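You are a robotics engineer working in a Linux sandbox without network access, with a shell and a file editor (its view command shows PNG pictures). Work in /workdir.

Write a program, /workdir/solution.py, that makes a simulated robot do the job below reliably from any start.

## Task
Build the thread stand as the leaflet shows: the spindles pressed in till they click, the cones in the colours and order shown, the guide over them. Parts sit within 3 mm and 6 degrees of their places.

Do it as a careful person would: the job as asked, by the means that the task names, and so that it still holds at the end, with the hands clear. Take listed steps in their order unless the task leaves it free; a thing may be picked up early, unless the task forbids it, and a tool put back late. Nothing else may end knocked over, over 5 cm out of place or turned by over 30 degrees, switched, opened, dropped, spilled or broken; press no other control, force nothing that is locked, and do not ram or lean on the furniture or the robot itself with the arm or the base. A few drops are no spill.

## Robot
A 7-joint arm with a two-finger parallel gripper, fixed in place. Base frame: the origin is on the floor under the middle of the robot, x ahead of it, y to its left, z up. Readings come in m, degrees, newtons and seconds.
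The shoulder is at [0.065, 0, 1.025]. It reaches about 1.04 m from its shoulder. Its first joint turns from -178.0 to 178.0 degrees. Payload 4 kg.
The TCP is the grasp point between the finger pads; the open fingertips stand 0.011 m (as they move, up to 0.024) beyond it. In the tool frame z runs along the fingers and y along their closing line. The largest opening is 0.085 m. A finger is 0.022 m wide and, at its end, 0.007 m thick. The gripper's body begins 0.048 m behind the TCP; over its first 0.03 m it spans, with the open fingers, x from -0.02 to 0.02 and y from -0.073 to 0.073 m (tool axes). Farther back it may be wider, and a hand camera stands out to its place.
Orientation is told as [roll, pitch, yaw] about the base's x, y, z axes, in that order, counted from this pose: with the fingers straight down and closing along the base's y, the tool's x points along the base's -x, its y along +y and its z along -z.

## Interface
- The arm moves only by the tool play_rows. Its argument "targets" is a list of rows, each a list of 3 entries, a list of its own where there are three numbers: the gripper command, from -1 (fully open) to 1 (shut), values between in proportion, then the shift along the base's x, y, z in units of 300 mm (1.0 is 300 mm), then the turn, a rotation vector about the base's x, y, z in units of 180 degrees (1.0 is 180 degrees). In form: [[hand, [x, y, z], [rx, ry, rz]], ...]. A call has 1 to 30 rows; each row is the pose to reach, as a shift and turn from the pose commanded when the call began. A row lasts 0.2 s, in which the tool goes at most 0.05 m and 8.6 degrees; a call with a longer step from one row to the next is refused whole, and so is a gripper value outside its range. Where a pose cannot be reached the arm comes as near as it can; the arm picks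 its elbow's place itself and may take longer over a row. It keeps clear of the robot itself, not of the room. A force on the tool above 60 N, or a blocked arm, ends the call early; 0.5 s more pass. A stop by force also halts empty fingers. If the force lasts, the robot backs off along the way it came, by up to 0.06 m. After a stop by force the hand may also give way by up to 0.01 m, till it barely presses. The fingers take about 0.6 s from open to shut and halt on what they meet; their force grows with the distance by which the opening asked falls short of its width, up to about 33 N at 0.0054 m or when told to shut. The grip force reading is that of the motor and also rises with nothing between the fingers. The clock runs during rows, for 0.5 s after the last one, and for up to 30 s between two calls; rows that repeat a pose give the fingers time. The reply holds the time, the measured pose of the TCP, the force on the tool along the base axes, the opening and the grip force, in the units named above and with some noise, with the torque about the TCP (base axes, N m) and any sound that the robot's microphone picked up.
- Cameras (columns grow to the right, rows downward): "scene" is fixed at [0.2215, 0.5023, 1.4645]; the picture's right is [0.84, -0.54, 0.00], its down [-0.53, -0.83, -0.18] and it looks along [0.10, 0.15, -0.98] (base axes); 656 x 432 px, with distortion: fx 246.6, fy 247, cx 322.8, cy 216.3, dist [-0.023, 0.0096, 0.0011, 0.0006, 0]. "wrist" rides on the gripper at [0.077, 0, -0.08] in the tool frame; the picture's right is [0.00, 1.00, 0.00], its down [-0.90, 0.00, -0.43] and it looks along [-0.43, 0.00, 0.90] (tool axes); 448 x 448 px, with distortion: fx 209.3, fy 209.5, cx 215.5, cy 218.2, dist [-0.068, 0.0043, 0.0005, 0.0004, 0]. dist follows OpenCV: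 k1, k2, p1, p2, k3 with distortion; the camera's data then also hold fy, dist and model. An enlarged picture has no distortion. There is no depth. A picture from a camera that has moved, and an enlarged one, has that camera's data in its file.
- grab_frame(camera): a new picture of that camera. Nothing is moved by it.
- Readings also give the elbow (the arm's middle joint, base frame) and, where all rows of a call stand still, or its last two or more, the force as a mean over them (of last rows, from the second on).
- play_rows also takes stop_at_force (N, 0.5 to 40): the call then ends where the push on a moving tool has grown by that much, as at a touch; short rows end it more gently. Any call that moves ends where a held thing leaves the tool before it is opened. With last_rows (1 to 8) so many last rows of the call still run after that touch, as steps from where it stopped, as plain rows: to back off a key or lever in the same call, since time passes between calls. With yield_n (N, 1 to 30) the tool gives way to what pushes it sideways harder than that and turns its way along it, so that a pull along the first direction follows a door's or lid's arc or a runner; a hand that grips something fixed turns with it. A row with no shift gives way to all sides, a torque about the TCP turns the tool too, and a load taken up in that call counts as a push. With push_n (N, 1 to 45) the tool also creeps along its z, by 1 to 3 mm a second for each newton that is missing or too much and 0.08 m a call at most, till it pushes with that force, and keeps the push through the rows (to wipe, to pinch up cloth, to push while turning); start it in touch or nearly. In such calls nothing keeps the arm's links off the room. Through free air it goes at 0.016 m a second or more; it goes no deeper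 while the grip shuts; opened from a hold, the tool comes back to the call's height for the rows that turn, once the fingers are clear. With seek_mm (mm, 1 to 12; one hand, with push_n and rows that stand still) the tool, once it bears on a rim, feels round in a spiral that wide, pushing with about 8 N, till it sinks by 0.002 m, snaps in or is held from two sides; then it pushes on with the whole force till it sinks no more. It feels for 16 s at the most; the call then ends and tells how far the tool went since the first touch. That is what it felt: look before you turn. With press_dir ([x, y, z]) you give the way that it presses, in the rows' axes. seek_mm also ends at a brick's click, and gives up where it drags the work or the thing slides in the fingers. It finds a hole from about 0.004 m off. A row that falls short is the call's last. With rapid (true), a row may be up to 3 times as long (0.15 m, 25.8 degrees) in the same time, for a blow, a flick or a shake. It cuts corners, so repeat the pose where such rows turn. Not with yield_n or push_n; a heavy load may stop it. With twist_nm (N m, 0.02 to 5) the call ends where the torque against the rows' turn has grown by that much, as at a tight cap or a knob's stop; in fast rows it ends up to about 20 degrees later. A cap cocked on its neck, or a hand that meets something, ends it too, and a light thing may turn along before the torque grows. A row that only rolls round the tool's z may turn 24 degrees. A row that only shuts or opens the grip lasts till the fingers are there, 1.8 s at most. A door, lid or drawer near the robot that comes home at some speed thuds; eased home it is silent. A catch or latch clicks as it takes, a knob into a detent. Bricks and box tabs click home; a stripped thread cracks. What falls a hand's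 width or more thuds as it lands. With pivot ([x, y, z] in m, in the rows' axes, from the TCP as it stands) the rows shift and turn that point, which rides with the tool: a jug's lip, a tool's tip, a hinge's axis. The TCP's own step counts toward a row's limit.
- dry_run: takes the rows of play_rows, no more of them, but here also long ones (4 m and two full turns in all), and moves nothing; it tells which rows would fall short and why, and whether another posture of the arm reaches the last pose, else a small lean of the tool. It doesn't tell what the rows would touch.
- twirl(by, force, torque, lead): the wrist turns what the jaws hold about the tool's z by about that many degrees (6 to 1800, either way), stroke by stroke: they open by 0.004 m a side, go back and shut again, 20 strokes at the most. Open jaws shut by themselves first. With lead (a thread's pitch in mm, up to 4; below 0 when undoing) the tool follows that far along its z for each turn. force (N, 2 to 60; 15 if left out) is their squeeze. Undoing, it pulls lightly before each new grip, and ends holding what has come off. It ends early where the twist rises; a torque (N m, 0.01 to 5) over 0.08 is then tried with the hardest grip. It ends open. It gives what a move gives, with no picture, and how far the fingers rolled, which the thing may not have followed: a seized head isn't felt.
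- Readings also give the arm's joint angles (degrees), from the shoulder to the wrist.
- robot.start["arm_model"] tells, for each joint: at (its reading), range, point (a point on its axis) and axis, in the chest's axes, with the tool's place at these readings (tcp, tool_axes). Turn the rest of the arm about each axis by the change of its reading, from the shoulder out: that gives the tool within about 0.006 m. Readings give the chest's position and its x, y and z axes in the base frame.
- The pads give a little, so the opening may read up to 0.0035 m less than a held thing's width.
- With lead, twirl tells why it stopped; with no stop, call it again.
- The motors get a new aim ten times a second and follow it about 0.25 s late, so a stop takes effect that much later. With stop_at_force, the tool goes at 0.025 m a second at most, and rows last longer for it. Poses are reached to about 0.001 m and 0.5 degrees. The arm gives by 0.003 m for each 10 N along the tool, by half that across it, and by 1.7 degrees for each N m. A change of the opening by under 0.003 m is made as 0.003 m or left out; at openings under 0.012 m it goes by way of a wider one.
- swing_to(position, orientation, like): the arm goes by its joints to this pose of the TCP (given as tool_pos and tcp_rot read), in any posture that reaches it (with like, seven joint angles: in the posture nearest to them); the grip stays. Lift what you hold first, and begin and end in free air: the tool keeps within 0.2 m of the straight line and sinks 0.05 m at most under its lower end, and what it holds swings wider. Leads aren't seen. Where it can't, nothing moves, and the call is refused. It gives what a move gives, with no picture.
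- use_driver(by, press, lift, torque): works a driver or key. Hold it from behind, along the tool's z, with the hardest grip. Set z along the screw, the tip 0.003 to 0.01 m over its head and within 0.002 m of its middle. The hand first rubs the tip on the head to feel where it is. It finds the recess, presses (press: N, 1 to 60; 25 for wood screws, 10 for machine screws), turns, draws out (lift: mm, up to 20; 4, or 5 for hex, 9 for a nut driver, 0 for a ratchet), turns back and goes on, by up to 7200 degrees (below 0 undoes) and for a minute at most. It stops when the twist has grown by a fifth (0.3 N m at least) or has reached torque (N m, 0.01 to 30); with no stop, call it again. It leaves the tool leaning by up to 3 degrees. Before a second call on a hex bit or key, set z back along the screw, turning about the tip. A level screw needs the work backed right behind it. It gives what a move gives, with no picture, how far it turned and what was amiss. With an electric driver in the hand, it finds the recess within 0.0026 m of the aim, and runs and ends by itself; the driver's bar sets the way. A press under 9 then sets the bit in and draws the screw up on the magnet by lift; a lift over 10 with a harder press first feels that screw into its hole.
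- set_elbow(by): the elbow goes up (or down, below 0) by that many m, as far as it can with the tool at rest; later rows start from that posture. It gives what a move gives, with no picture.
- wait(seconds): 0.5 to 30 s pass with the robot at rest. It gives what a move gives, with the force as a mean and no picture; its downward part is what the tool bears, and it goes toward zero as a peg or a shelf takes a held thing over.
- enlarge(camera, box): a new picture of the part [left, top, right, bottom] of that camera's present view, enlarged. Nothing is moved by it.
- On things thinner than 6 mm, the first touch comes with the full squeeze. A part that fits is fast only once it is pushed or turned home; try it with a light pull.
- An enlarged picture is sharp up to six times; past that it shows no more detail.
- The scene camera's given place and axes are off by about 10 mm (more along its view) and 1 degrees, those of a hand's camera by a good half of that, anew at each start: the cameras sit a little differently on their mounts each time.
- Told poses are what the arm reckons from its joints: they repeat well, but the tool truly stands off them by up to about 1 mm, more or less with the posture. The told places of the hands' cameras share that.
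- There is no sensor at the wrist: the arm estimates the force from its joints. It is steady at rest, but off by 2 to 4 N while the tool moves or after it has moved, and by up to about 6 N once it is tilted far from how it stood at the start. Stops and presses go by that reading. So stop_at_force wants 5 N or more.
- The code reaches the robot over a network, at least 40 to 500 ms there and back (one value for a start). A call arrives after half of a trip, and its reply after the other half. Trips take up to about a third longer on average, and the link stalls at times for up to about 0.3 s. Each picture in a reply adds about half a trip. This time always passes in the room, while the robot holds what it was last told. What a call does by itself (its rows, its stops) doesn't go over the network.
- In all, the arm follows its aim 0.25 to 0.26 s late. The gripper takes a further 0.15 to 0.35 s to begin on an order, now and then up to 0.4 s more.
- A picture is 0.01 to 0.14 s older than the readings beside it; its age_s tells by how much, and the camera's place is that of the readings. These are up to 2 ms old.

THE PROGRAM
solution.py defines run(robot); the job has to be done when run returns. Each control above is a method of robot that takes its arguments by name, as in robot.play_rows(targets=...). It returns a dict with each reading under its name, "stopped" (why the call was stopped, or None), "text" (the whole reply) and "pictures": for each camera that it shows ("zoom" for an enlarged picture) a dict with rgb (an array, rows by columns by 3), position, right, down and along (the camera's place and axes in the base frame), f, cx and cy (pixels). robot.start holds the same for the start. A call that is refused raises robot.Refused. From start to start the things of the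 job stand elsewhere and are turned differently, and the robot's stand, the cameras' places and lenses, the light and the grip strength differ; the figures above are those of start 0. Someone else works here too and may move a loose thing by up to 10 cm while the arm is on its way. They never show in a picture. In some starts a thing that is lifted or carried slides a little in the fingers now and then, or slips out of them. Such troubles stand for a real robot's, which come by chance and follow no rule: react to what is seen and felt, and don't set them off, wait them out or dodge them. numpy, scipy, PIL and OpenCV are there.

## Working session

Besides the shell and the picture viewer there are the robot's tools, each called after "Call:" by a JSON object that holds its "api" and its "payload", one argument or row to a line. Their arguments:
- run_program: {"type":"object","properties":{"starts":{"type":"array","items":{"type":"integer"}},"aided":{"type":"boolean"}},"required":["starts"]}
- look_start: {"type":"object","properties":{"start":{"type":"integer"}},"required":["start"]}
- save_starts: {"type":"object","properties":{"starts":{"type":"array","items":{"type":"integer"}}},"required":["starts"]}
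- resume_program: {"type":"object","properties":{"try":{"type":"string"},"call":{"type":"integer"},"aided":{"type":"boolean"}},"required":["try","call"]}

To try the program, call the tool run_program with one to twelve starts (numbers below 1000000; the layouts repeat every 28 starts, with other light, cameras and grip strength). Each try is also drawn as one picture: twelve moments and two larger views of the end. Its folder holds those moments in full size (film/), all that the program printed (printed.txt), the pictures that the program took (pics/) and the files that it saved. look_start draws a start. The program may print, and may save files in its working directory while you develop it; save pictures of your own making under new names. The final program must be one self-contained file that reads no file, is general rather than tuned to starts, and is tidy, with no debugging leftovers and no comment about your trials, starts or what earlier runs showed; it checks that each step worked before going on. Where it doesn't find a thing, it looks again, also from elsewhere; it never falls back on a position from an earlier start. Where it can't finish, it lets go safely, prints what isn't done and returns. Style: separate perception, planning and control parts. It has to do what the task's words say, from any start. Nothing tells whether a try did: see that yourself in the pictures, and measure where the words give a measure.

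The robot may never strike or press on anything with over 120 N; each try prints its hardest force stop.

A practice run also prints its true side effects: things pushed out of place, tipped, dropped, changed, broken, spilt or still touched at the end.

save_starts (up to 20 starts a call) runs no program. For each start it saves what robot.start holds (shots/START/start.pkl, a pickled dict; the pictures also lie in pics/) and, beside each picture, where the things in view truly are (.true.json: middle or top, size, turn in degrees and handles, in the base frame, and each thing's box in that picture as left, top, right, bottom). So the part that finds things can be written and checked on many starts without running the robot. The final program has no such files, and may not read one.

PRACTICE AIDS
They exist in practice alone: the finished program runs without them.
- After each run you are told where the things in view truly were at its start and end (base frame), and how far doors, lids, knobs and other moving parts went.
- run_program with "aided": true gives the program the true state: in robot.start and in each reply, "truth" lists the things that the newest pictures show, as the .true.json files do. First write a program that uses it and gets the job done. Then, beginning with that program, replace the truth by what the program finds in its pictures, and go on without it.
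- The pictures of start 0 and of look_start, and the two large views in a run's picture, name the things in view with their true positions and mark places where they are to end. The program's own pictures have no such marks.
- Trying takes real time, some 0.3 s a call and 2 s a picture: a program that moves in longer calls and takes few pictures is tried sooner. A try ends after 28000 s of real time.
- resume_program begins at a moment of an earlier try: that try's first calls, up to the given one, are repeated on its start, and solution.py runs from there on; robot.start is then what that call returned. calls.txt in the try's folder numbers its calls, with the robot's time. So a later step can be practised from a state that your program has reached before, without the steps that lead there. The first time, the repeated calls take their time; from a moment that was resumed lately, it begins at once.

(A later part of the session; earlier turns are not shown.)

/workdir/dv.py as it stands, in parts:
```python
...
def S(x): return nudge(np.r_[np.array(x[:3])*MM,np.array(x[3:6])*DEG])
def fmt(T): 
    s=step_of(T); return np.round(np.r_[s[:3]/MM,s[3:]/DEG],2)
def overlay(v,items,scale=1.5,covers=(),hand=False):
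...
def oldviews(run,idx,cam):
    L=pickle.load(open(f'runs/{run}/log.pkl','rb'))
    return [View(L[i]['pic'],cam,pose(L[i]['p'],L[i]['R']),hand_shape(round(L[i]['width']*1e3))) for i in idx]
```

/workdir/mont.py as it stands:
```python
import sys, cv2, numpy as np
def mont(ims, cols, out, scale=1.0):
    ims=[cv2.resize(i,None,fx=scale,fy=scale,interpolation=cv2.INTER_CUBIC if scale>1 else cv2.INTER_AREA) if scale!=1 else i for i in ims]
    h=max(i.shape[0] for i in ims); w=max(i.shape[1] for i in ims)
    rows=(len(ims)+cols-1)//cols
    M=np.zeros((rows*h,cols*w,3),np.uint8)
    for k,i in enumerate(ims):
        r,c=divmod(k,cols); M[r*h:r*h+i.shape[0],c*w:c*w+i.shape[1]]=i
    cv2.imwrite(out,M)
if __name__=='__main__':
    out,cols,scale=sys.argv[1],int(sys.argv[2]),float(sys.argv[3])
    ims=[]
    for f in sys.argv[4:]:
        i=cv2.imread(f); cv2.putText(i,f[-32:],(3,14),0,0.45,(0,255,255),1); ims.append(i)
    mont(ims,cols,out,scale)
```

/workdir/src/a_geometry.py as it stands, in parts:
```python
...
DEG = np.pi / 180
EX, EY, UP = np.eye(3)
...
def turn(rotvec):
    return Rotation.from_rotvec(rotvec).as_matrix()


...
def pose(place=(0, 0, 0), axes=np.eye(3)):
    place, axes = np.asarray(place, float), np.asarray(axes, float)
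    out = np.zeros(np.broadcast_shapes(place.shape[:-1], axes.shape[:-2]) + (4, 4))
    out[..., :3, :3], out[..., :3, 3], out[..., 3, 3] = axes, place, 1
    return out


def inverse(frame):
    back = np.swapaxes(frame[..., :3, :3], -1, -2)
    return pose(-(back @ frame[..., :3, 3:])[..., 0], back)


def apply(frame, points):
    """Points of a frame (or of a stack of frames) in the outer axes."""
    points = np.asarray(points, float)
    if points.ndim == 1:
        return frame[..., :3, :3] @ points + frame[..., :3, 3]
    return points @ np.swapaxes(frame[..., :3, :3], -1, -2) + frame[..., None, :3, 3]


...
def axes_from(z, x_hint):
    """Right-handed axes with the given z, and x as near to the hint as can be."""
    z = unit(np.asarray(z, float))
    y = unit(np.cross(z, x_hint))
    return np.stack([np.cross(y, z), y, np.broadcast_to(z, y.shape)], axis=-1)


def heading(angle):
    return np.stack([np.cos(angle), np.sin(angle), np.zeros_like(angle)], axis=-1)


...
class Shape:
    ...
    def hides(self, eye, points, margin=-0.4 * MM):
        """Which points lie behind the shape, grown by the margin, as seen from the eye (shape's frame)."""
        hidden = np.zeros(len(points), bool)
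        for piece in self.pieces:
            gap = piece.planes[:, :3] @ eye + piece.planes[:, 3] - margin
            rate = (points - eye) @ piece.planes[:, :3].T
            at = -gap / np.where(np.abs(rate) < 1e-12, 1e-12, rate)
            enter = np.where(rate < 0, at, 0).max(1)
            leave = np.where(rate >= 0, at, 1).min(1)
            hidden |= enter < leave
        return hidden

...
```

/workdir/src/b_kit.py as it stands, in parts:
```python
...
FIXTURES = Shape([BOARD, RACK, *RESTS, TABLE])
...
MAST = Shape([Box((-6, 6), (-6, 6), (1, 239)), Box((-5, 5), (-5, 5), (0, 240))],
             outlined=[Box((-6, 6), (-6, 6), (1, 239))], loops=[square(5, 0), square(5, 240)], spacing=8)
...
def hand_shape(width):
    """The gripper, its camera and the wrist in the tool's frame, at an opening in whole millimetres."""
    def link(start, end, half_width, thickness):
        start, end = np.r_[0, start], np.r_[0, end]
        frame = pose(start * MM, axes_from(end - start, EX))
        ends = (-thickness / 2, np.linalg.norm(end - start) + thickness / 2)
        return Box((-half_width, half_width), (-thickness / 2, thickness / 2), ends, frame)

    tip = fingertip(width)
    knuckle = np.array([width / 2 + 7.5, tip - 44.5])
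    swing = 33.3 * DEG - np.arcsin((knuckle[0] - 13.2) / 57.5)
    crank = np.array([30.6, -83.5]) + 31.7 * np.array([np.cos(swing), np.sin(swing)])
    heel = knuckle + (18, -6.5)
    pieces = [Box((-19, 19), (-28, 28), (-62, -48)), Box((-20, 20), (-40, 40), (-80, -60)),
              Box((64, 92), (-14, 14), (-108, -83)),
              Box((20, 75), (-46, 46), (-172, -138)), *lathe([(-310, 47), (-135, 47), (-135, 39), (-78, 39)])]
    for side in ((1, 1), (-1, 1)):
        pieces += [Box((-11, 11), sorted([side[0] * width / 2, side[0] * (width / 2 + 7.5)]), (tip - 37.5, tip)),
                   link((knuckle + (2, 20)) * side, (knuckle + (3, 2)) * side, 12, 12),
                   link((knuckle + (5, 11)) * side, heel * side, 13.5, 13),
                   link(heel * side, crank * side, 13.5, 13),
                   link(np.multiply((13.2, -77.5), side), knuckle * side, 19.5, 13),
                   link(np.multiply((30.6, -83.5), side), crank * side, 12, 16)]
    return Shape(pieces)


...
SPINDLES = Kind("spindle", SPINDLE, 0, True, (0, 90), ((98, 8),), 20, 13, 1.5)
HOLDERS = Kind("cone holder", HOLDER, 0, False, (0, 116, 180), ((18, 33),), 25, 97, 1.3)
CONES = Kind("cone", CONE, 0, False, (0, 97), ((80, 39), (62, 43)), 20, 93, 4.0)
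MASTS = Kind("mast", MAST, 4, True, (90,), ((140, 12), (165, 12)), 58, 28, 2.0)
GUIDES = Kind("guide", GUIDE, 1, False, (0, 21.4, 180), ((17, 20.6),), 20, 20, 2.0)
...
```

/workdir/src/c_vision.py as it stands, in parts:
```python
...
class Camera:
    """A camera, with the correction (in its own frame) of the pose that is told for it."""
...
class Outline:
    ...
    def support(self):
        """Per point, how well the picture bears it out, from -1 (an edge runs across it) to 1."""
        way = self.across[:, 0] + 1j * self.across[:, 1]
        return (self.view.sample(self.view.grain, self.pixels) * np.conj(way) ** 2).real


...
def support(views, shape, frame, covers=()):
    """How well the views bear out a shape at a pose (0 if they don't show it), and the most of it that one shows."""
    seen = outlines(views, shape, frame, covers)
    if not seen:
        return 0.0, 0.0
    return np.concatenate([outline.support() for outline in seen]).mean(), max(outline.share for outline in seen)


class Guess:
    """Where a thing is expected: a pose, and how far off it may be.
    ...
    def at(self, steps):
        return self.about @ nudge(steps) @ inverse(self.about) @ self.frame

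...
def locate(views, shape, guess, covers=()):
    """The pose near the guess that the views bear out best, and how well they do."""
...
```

View /workdir/tmp/m1.png

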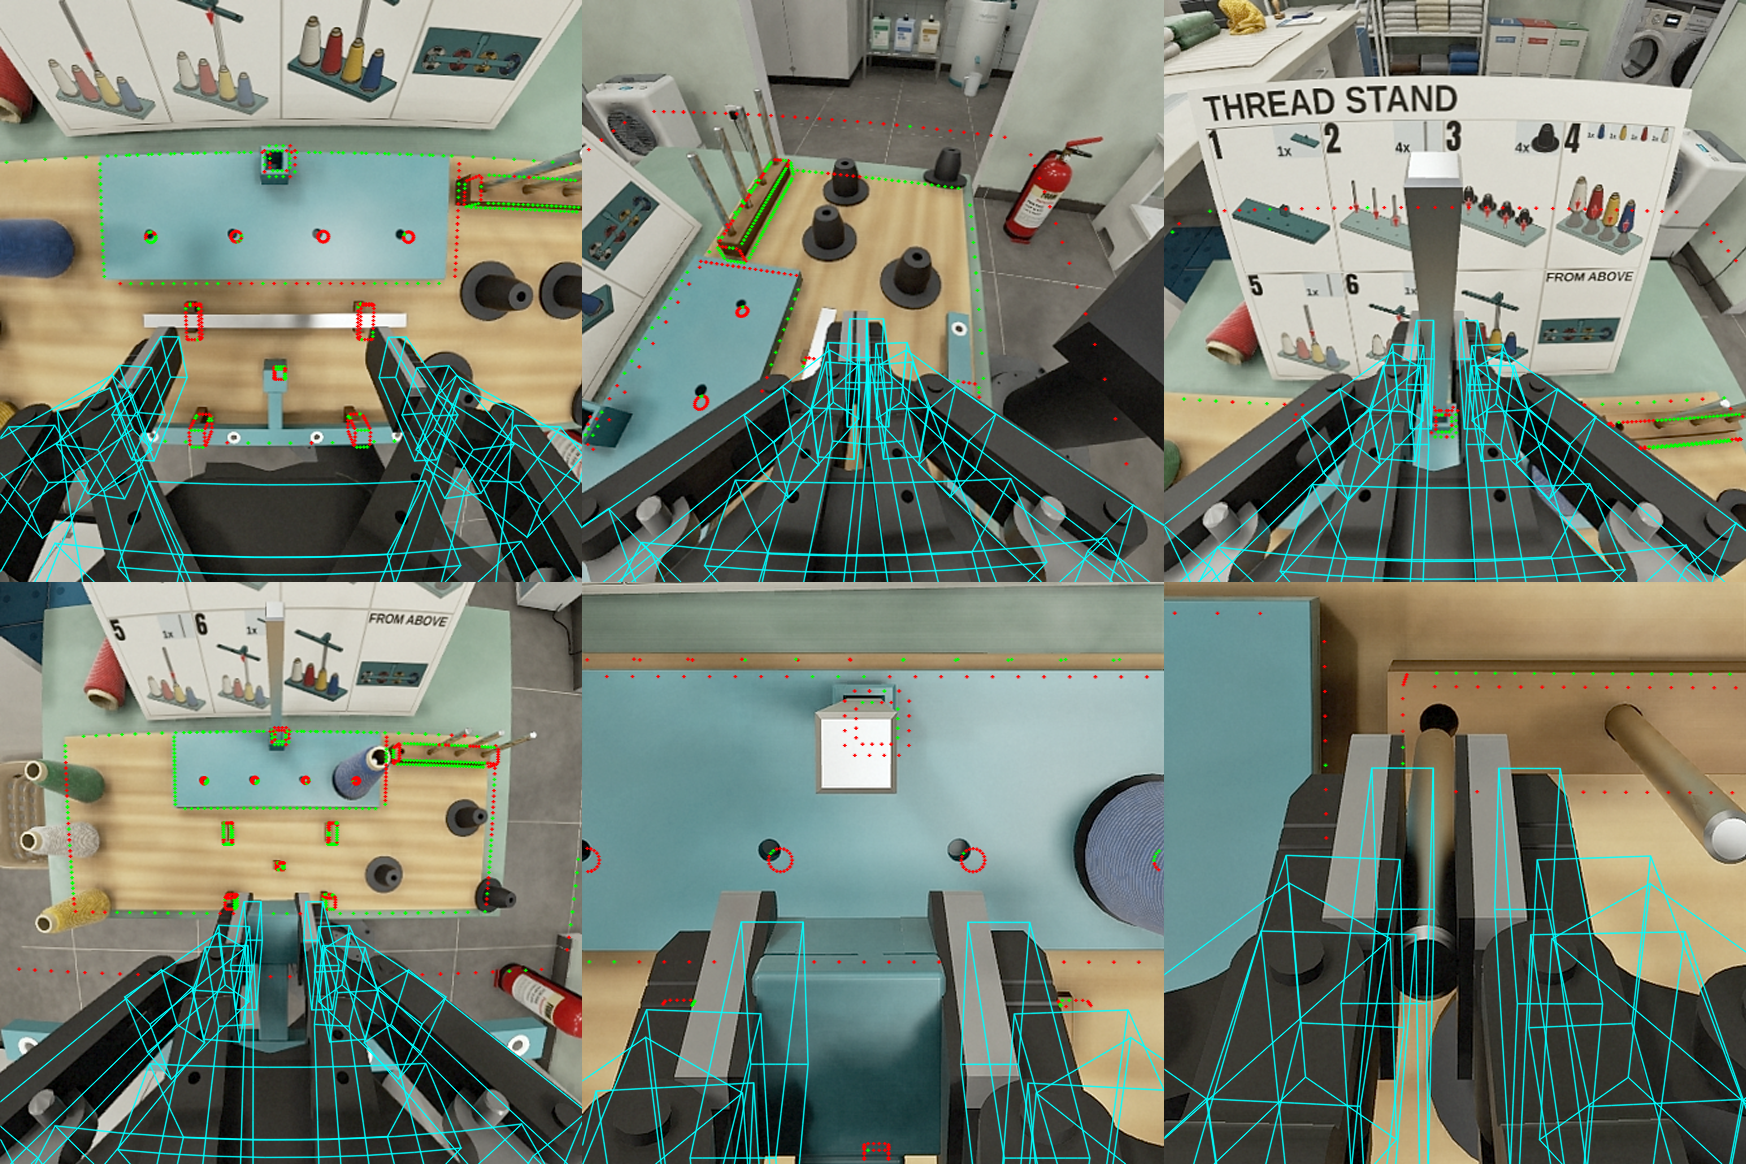

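```bash
cd /workdir && cat > tmp/t2.py <<'E'
from dv import *
cam=Camera()
B=pose([0.232,0.515,0.75],turn(UP*-45*DEG))@pose([0,.078,0])
vs=oldviews('006_start0',(0,1,5,6,8,12,14,2,3),cam)
base=B@S([3,-3,2,0,0,1]); ims=[]
for v in vs:
    t=time.time(); f,s=locate([v],BASE,Guess(base,(8,8,8,.7,.7,1),base)); print(round(time.time()-t,2),fmt(inverse(B)@f),round(s,2))
    ims.append(overlay(v,[(BASE,f)],1))
mont(ims,5,'tmp/m1.png')
E
./py tmp/t2.py
```

```text
0.2 [-5.87  4.65 -7.43 -0.26  0.4  -0.09] 0.86
0.17 [-4.4   3.89 -6.84  0.17  0.55  0.11] 0.92
0.15 [-5.93  7.56 -3.35 -0.09  0.22  0.2 ] 0.81
0.23 [-4.18  3.92 -6.38 -0.11  0.24 -0.21] 0.95
0.21 [ 4.59  4.9  -2.1   0.14 -0.24  0.22] 0.92
0.21 [ 5.6   5.03 -2.35  0.5   0.13  0.51] 0.9
0.21 [-8.59 -0.46 -2.87 -0.33  0.03  0.33] 0.96
0.37 [-3.72  1.72 -1.4  -0.07  0.11  0.18] 0.84
0.36 [-4.7   3.1  -5.37  0.02  0.01  0.88] 0.94
```

```bash
cd /workdir && sed -n '/^def calibrate/,$p' src/c_vision.py; grep -n "def fit\|def calibrate" src/c_vision.py; cat tmp/t1.py
```

```text
def calibrate(views, base, covers=()):
    """Corrects the mount of the views' camera together with the base's pose, which is returned."""
    camera = views[0].camera
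    stiffness = np.diag(1 / np.r_[[8 * MM] * 3, [1 * DEG] * 3, [50 * MM] * 3, 0.05 * DEG, 0.05 * DEG, 5 * DEG] ** 2)
    apart = [locate([view], BASE, Guess(base, (8, 8, 8, 0.7, 0.7, 1), base), covers)[0] for view in views]
    for tolerances in ((30, 15, 8, 4, 2, 1), (1.5, 1, 0.6, 0.4), (0.6, 0.4, 0.3, 0.2)):
        seen = [outline for view, frame in zip(views, apart) for outline in outlines([view], BASE, frame, covers, 2 * MM)]
        for tolerance in tolerances:
            matrix = stiffness.copy()
            pull = stiffness @ np.r_[step_of(camera.mount), np.zeros(3), np.cross(UP, base[:3, 2])]
            for outline in seen:
                points, errors, gradients, weights = outline.misfit(base, tolerance * MM)
                eye, axes = outline.view.eye, outline.view.pose[:3, :3]
                rows = np.c_[-gradients @ axes, -np.cross(points - eye, gradients) @ axes,
                             gradients, np.cross(points - base[:3, 3], gradients)]
                weights = weights * tolerance ** 2 if tolerance > 1 else weights
                matrix += rows.T @ (rows * weights[:, None])
                pull += rows.T @ (errors * weights)
            step = -np.linalg.solve(matrix, pull)
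            camera.mount = camera.mount @ nudge(step[:6])
            base = pose(base[:3, 3] + step[6:9], turn(step[9:]) @ base[:3, :3])
        apart = [base] * len(views)
    return base
238:def calibrate(views, base, covers=()):
from dv import *
cam=Camera()
B=pose([0.232,0.515,0.75],turn(UP*-45*DEG))@pose([0,.078,0])
vs=oldviews('006_start0',(0,1,5,6,8,12,14,2,3),cam)
t=time.time(); b=calibrate(vs,B@S([3,-3,2,0,0,1])); print(time.time()-t,fmt(cam.mount),fmt(inverse(B)@b),np.array([support([v],BASE,b) for v in vs]).T)
pickle.dump((cam.mount,b),open('tmp/cal0.pkl','wb'))
v2=oldviews('010_start0',(2,7,9),cam)+oldviews('008_start0',(3,),cam)
mont([overlay(v,[(BASE,b),(FIXTURES,b)],1.3,hand=True) for v in (vs[1],vs[5],*v2)],3,'tmp/m1.png')
```

```bash
cd /workdir && cp src/c_vision.py tmp/cv_bak.py && sed -i 's/^            camera.mount = camera.mount @ nudge(step\[:6\])/            print(tolerance,step*1e3,[round(float(np.median(np.abs(o.misfit(base,tolerance*MM)[1]))),1) for o in seen])\n&/' src/c_vision.py && ./py tmp/t1.py; cp tmp/cv_bak.py src/c_vision.py
```

```text
30 [  1.5    3.07  -6.2   -2.6   10.49   0.26   0.45   4.81  -2.02  -1.06  -0.15 -16.93] [3.9, 5.5, 4.2, 4.3, 2.4, 2.8, 5.7, 24.0, 37.4]
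15 [ 0.06  0.17 -0.38  0.25 -0.31 -0.19 -0.07  0.26  0.13 -0.08  0.02 -0.54] [0.3, 0.3, 0.3, 0.4, 0.2, 0.3, 0.4, 3.1, 0.9]
8 [-0.02 -0.02 -0.   -0.13  0.05  0.06 -0.01 -0.01 -0.02 -0.01 -0.01 -0.  ] [0.3, 0.3, 0.2, 0.3, 0.2, 0.3, 0.2, 3.7, 0.6]
4 [-0.13 -0.05 -0.01 -0.3   0.48  0.4   0.04 -0.08 -0.04  0.11  0.1  -0.15] [0.3, 0.3, 0.2, 0.3, 0.2, 0.2, 0.2, 1.7, 0.5]
2 [-0.01 -0.03 -0.01 -0.04  0.04  0.11  0.04 -0.01  0.    0.17  0.02 -0.02] [0.3, 0.3, 0.2, 0.3, 0.1, 0.3, 0.2, 1.3, 0.5]
1 [-0.   -0.01 -0.02  0.08 -0.09  0.01  0.03  0.02  0.01  0.32  0.03  0.09] [0.3, 0.3, 0.2, 0.3, 0.1, 0.2, 0.1, 1.0, 0.5]
1.5 [ -1.39  -3.12   6.62   2.73 -10.66  -0.66  -0.    -0.    -0.     0.54  -0.03  -0.  ] []
1 [-0.07 -0.02 -0.02 -0.    0.   -0.   -0.   -0.   -0.    0.   -0.   -0.  ] []
0.6 [-0. -0. -0. -0.  0. -0. -0. -0. -0. -0. -0. -0.] []
0.4 [ 0. -0. -0. -0. -0. -0. -0. -0. -0. -0. -0. -0.] []
0.6 [-0.52  0.46  0.91 -0.62  0.91 -0.63 -0.65 -0.27 -0.8   0.2  -0.27  0.37] [1.5, 1.5, 1.6, 1.4, 2.1, 2.1, 2.5, 2.6, 10.0]
0.4 [-0.45 -0.68  0.52 -0.91  0.53 -0.68  0.05  0.55 -0.54 -0.04  0.01  0.23] [1.5, 1.5, 1.7, 1.3, 2.3, 2.2, 2.1, 2.2, 10.0]
0.3 [-0.56 -0.57  0.32 -0.61  1.04 -0.42  0.03  0.52 -0.34 -0.04 -0.01  0.48] [1.5, 1.6, 1.8, 1.1, 2.5, 2.4, 2.5, 2.2, 10.0]
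0.2 [-0.39 -0.22  0.2  -0.2   1.28  0.15  0.04  0.16 -0.17 -0.   -0.04  0.27] [1.5, 1.6, 1.9, 1.2, 2.6, 2.5, 3.0, 2.3, 9.9]
2.4560327529907227 [-1.91 -1.    1.96 -0.13  0.22 -0.09] [-1.24  1.18 -1.79  0.02 -0.01  0.07] [[ 0.39  0.32  0.29  0.41  0.21  0.2   0.23  0.51 -0.01]
 [ 1.    1.    1.    0.68  0.33  0.45  0.17  0.18  0.14]]
```

```bash
cd /workdir && sed -i 's/hidden |= enter < leave/hidden |= (0 < enter) \& (enter < leave)/' src/a_geometry.py && sed -i 's/(-14, 14), (-108, -83))/(-15, 15), (-108, -74))/; s/Box((64, 92)/Box((62, 93)/' src/b_kit.py && sed -i '/weights = weights \* tolerance/d' src/c_vision.py && ./py tmp/t1.py
```

```text
2.4132564067840576 [ 1.2   3.18 -6.58 -0.15  0.63  0.02] [-0.2   0.89 -0.   -0.03 -0.    0.02] [[0.86 0.92 0.81 0.95 0.92 0.92 0.94 0.73 0.95]
 [1.   1.   1.   0.69 0.31 0.46 0.15 0.19 0.14]]
```

View /workdir/tmp/m1.png

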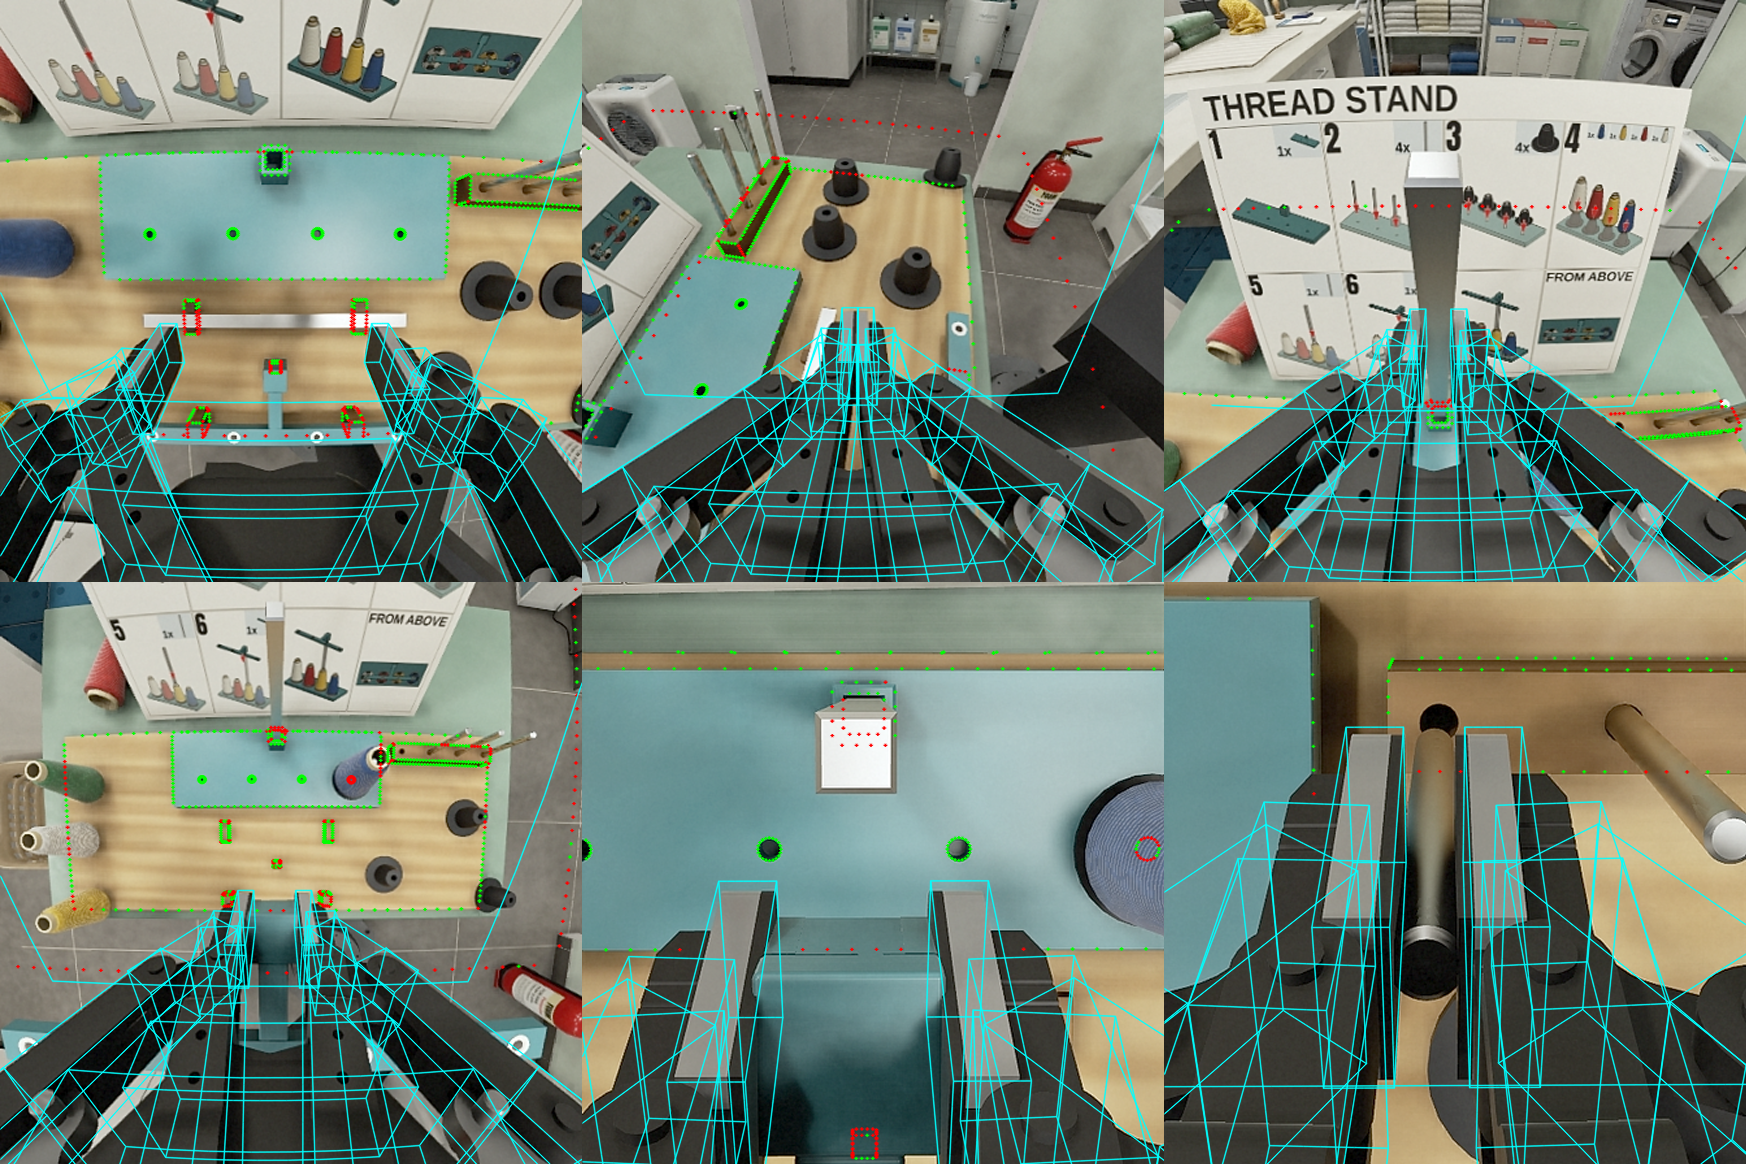

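```bash
cd /workdir && sed -i 's/link((knuckle + (2, 20)) \* side, (knuckle + (3, 2)) \* side, 12, 12)/link((knuckle + (1, 25)) * side, (knuckle + (2, 2)) * side, 12, 12)/' src/b_kit.py && cat >> dv.py <<'E'
KINDS={'spindle':SPINDLES,'cone holder':HOLDERS,'mast':MASTS,'thread guide':GUIDES}
def kind_of(t):
    return CONES if 'thread cone' in t['name'] else KINDS.get(t['name'])
def true_pose(t,lean=None):
    """upright or lying (approximate)"""
    k=kind_of(t); R=turn(UP*t['yaw']*DEG)
    if t['tilt']>=45: R=R@turn(EX*-t['tilt']*DEG)
    return pose(np.array(t['centre'])-R@k.shape.middle,R)
E
cat > tmp/t3.py <<'E'
from dv import *
cam=Camera(); cam.mount,b=pickle.load(open('tmp/cal0.pkl','rb'))
ims=[]
def go(run,idx,name,held=False,spread=(4,4,3,3,3,3)):
    L=pickle.load(open(f'runs/{run}_start0/log.pkl','rb')); vs=oldviews(run+'_start0',idx,cam); tool=vs[0].tool
    ts=[t for t in L[idx[0]]['truth'] if name in t['name']]; t=min(ts,key=lambda t:np.linalg.norm(t['centre']-apply(tool,[0,0,.04]))); T=true_pose(t); k=kind_of(t)
    if k is MASTS and t['tilt']==90: T=pose(t['centre'],axes_from(heading(np.array(-42*DEG)),UP))@pose(-MAST.middle)
    for r in range(3):
        d=np.random.default_rng(r).normal(size=6)
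        if held: sp=(4,.7,4,.7,4,.7); g=Guess(T,sp,tool)
        else: sp=spread; g=Guess(T,sp,apply(T,k.shape.middle))
        g.frame=g.at(d*g.spread*(r>0))
        t0=time.time(); f,s=locate(vs,k.shape,g,[(FIXTURES,b)] if not held else [])
        e=apply(inverse(T),apply(f,[[0,0,0],[0,0,k.shape.high[2]]]))*1e3; e[1,2]-=k.shape.high[2]*1e3
        print(run,idx,name,t['tilt'],'%.2fs'%(time.time()-t0),e.ravel(),round(s,2),'share %.2f'%support(vs,k.shape,f)[1])
    ims.append(overlay(vs[-1],[(k.shape,f)],1))
go('008',[1],'spindle'); go('008',[3],'spindle',True); go('008',[5],'spindle',True); go('008',[9],'spindle')
go('009',[1],'holder'); go('009',[3],'holder',True); go('009',[5],'holder',True); go('009',[9],'blue'); go('009',[12],'blue',True)
go('010',[0],'mast'); go('010',[2,3],'mast',True); go('010',[6],'guide'); go('010',[8,9],'guide',True); go('010',[8,9],'mast');go('010',[11],'guide')
mont(ims,5,'tmp/m1.png',0.9)
E
./py tmp/t3.py
```

```text
008 [1] spindle 0 0.18s [-0.68  0.8   0.18 -0.87  1.12  0.18] 0.87 share 1.00
008 [1] spindle 0 0.06s [-0.76 -0.21  0.74 -0.86  1.31  0.73] 0.87 share 1.00
008 [1] spindle 0 0.06s [-0.62 -3.57  0.09 -0.88  1.09 -0.01] 0.85 share 1.00
008 [3] spindle 1 0.21s [-0.8   0.28  0.72 -0.21  0.96  0.71] 0.63 share 0.82
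008 [3] spindle 1 0.15s [ 0.18  5.86  2.32 -0.18  1.62  2.24] 0.58 share 0.77
008 [3] spindle 1 0.06s [ 0.24  5.56  0.45 -1.17  0.69  0.33] 0.65 share 0.76
008 [5] spindle 0 0.25s [-1.94  2.47  0.43 -1.12  1.39  0.42] 0.6 share 0.77
008 [5] spindle 0 0.06s [-0.68  1.1   0.16 -1.09  1.28  0.16] 0.59 share 0.83
008 [5] spindle 0 0.06s [-0.59  1.15  0.14 -1.46  1.18  0.13] 0.66 share 0.77
008 [9] spindle 0 0.16s [-0.37 -0.85  0.33 -0.71  0.8   0.31] 0.83 share 1.00
008 [9] spindle 0 0.20s [-0.4  -0.78  0.99 -0.72  0.99  0.97] 0.83 share 1.00
008 [9] spindle 0 0.08s [-0.41 -0.43  0.06 -0.7   0.71  0.05] 0.82 share 1.00
009 [1] holder 0 0.21s [-0.63  1.07  0.61 -0.71  1.03  0.61] 0.94 share 1.00
009 [1] holder 0 0.08s [-0.62  1.06  0.67 -0.74  1.08  0.67] 0.94 share 1.00
009 [1] holder 0 0.07s [-0.62  1.03  0.57 -0.73  1.08  0.57] 0.95 share 1.00
009 [3] holder 0 0.22s [ 0.03  1.2   0.28 -0.07  1.27  0.28] 0.75 share 0.85
009 [3] holder 0 0.08s [ 0.11  1.21  0.28 -0.12  1.27  0.27] 0.76 share 0.85
009 [3] holder 0 0.08s [ 0.17  1.24  0.33 -0.19  1.29  0.32] 0.74 share 0.85
009 [5] holder 0 0.22s [-0.81  1.08  0.54 -0.82  0.89  0.54] 0.81 share 0.85
009 [5] holder 0 0.08s [-0.76  1.09  0.52 -0.89  0.87  0.52] 0.78 share 0.85
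009 [5] holder 0 0.08s [-0.7   1.1   0.56 -1.01  0.88  0.55] 0.77 share 0.85
009 [9] blue 0 0.20s [0.31 1.21 2.44 0.04 1.48 2.44] 0.93 share 1.00
009 [9] blue 0 0.09s [0.32 1.17 2.6  0.15 1.74 2.6 ] 0.93 share 1.00
009 [9] blue 0 0.09s [ -6.34 -10.62  -2.14  -0.37   0.6   -2.88] 0.86 share 1.00
009 [12] blue 0 0.25s [-0.1   1.03  0.47 -0.61  0.8   0.47] 0.79 share 0.91
009 [12] blue 0 0.09s [-0.04  0.97  0.27 -0.67  0.7   0.27] 0.78 share 0.92
009 [12] blue 0 0.09s [ 0.64  0.81  0.29 -0.71  0.72  0.28] 0.75 share 0.90
010 [0] mast 90 0.19s [ 5.91 -6.23  1.01  0.24  6.48  0.61] 0.89 share 1.00
010 [0] mast 90 0.10s [ 6.03 -6.23  0.98  0.29  6.48  0.58] 0.9 share 1.00
010 [0] mast 90 0.10s [ 4.28 -6.07  1.9  -0.1   6.54  1.53] 0.9 share 1.00
010 [2, 3] mast 180 0.57s [ 0.72  0.25 -0.13  0.65 -0.04 -0.13] 0.8 share 0.91
010 [2, 3] mast 180 0.14s [ 1.    0.23 -0.03 -4.8   1.02 -0.11] 0.74 share 0.91
010 [2, 3] mast 180 0.13s [-1.48  0.01 -1.4  -4.97  1.39 -1.43] 0.73 share 0.92
010 [6] guide 0 0.20s [-0.57 -0.17 -1.09 -0.66  0.69 -1.1 ] 0.77 share 0.39
010 [6] guide 0 0.12s [-0.61 -0.31 -1.34 -0.67  0.78 -1.36] 0.77 share 0.39
010 [6] guide 0 0.11s [-0.61 -1.06 -2.65 -0.67  0.83 -2.71] 0.76 share 0.39
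010 [8, 9] guide 0 0.48s [0.24 0.77 1.07 0.24 0.7  1.07] 0.79 share 0.29
010 [8, 9] guide 0 0.15s [0.3  0.8  1.08 0.31 0.71 1.08] 0.8 share 0.29
010 [8, 9] guide 0 0.15s [0.22 0.99 1.39 0.21 0.74 1.39] 0.8 share 0.29
010 [8, 9] mast 180 0.30s [  0.85  -0.41  -0.45  -4.67 -12.71  -0.83] 0.89 share 1.00
010 [8, 9] mast 180 0.13s [ 0.97 -0.49 -1.67 -4.61 -1.73 -1.74] 0.91 share 1.00
010 [8, 9] mast 180 0.13s [  0.9   -0.51  -0.63 -10.09   4.52  -0.93] 0.81 share 1.00
010 [11] guide 4 0.19s [-0.79  1.9   1.45 -0.77  0.45  1.41] 0.71 share 0.42
010 [11] guide 4 0.11s [-0.79  1.39  0.02 -0.8   1.21  0.02] 0.69 share 0.42
010 [11] guide 4 0.11s [-0.57 -0.33 -3.88 -0.91  2.23 -4.  ] 0.65 share 0.40
```

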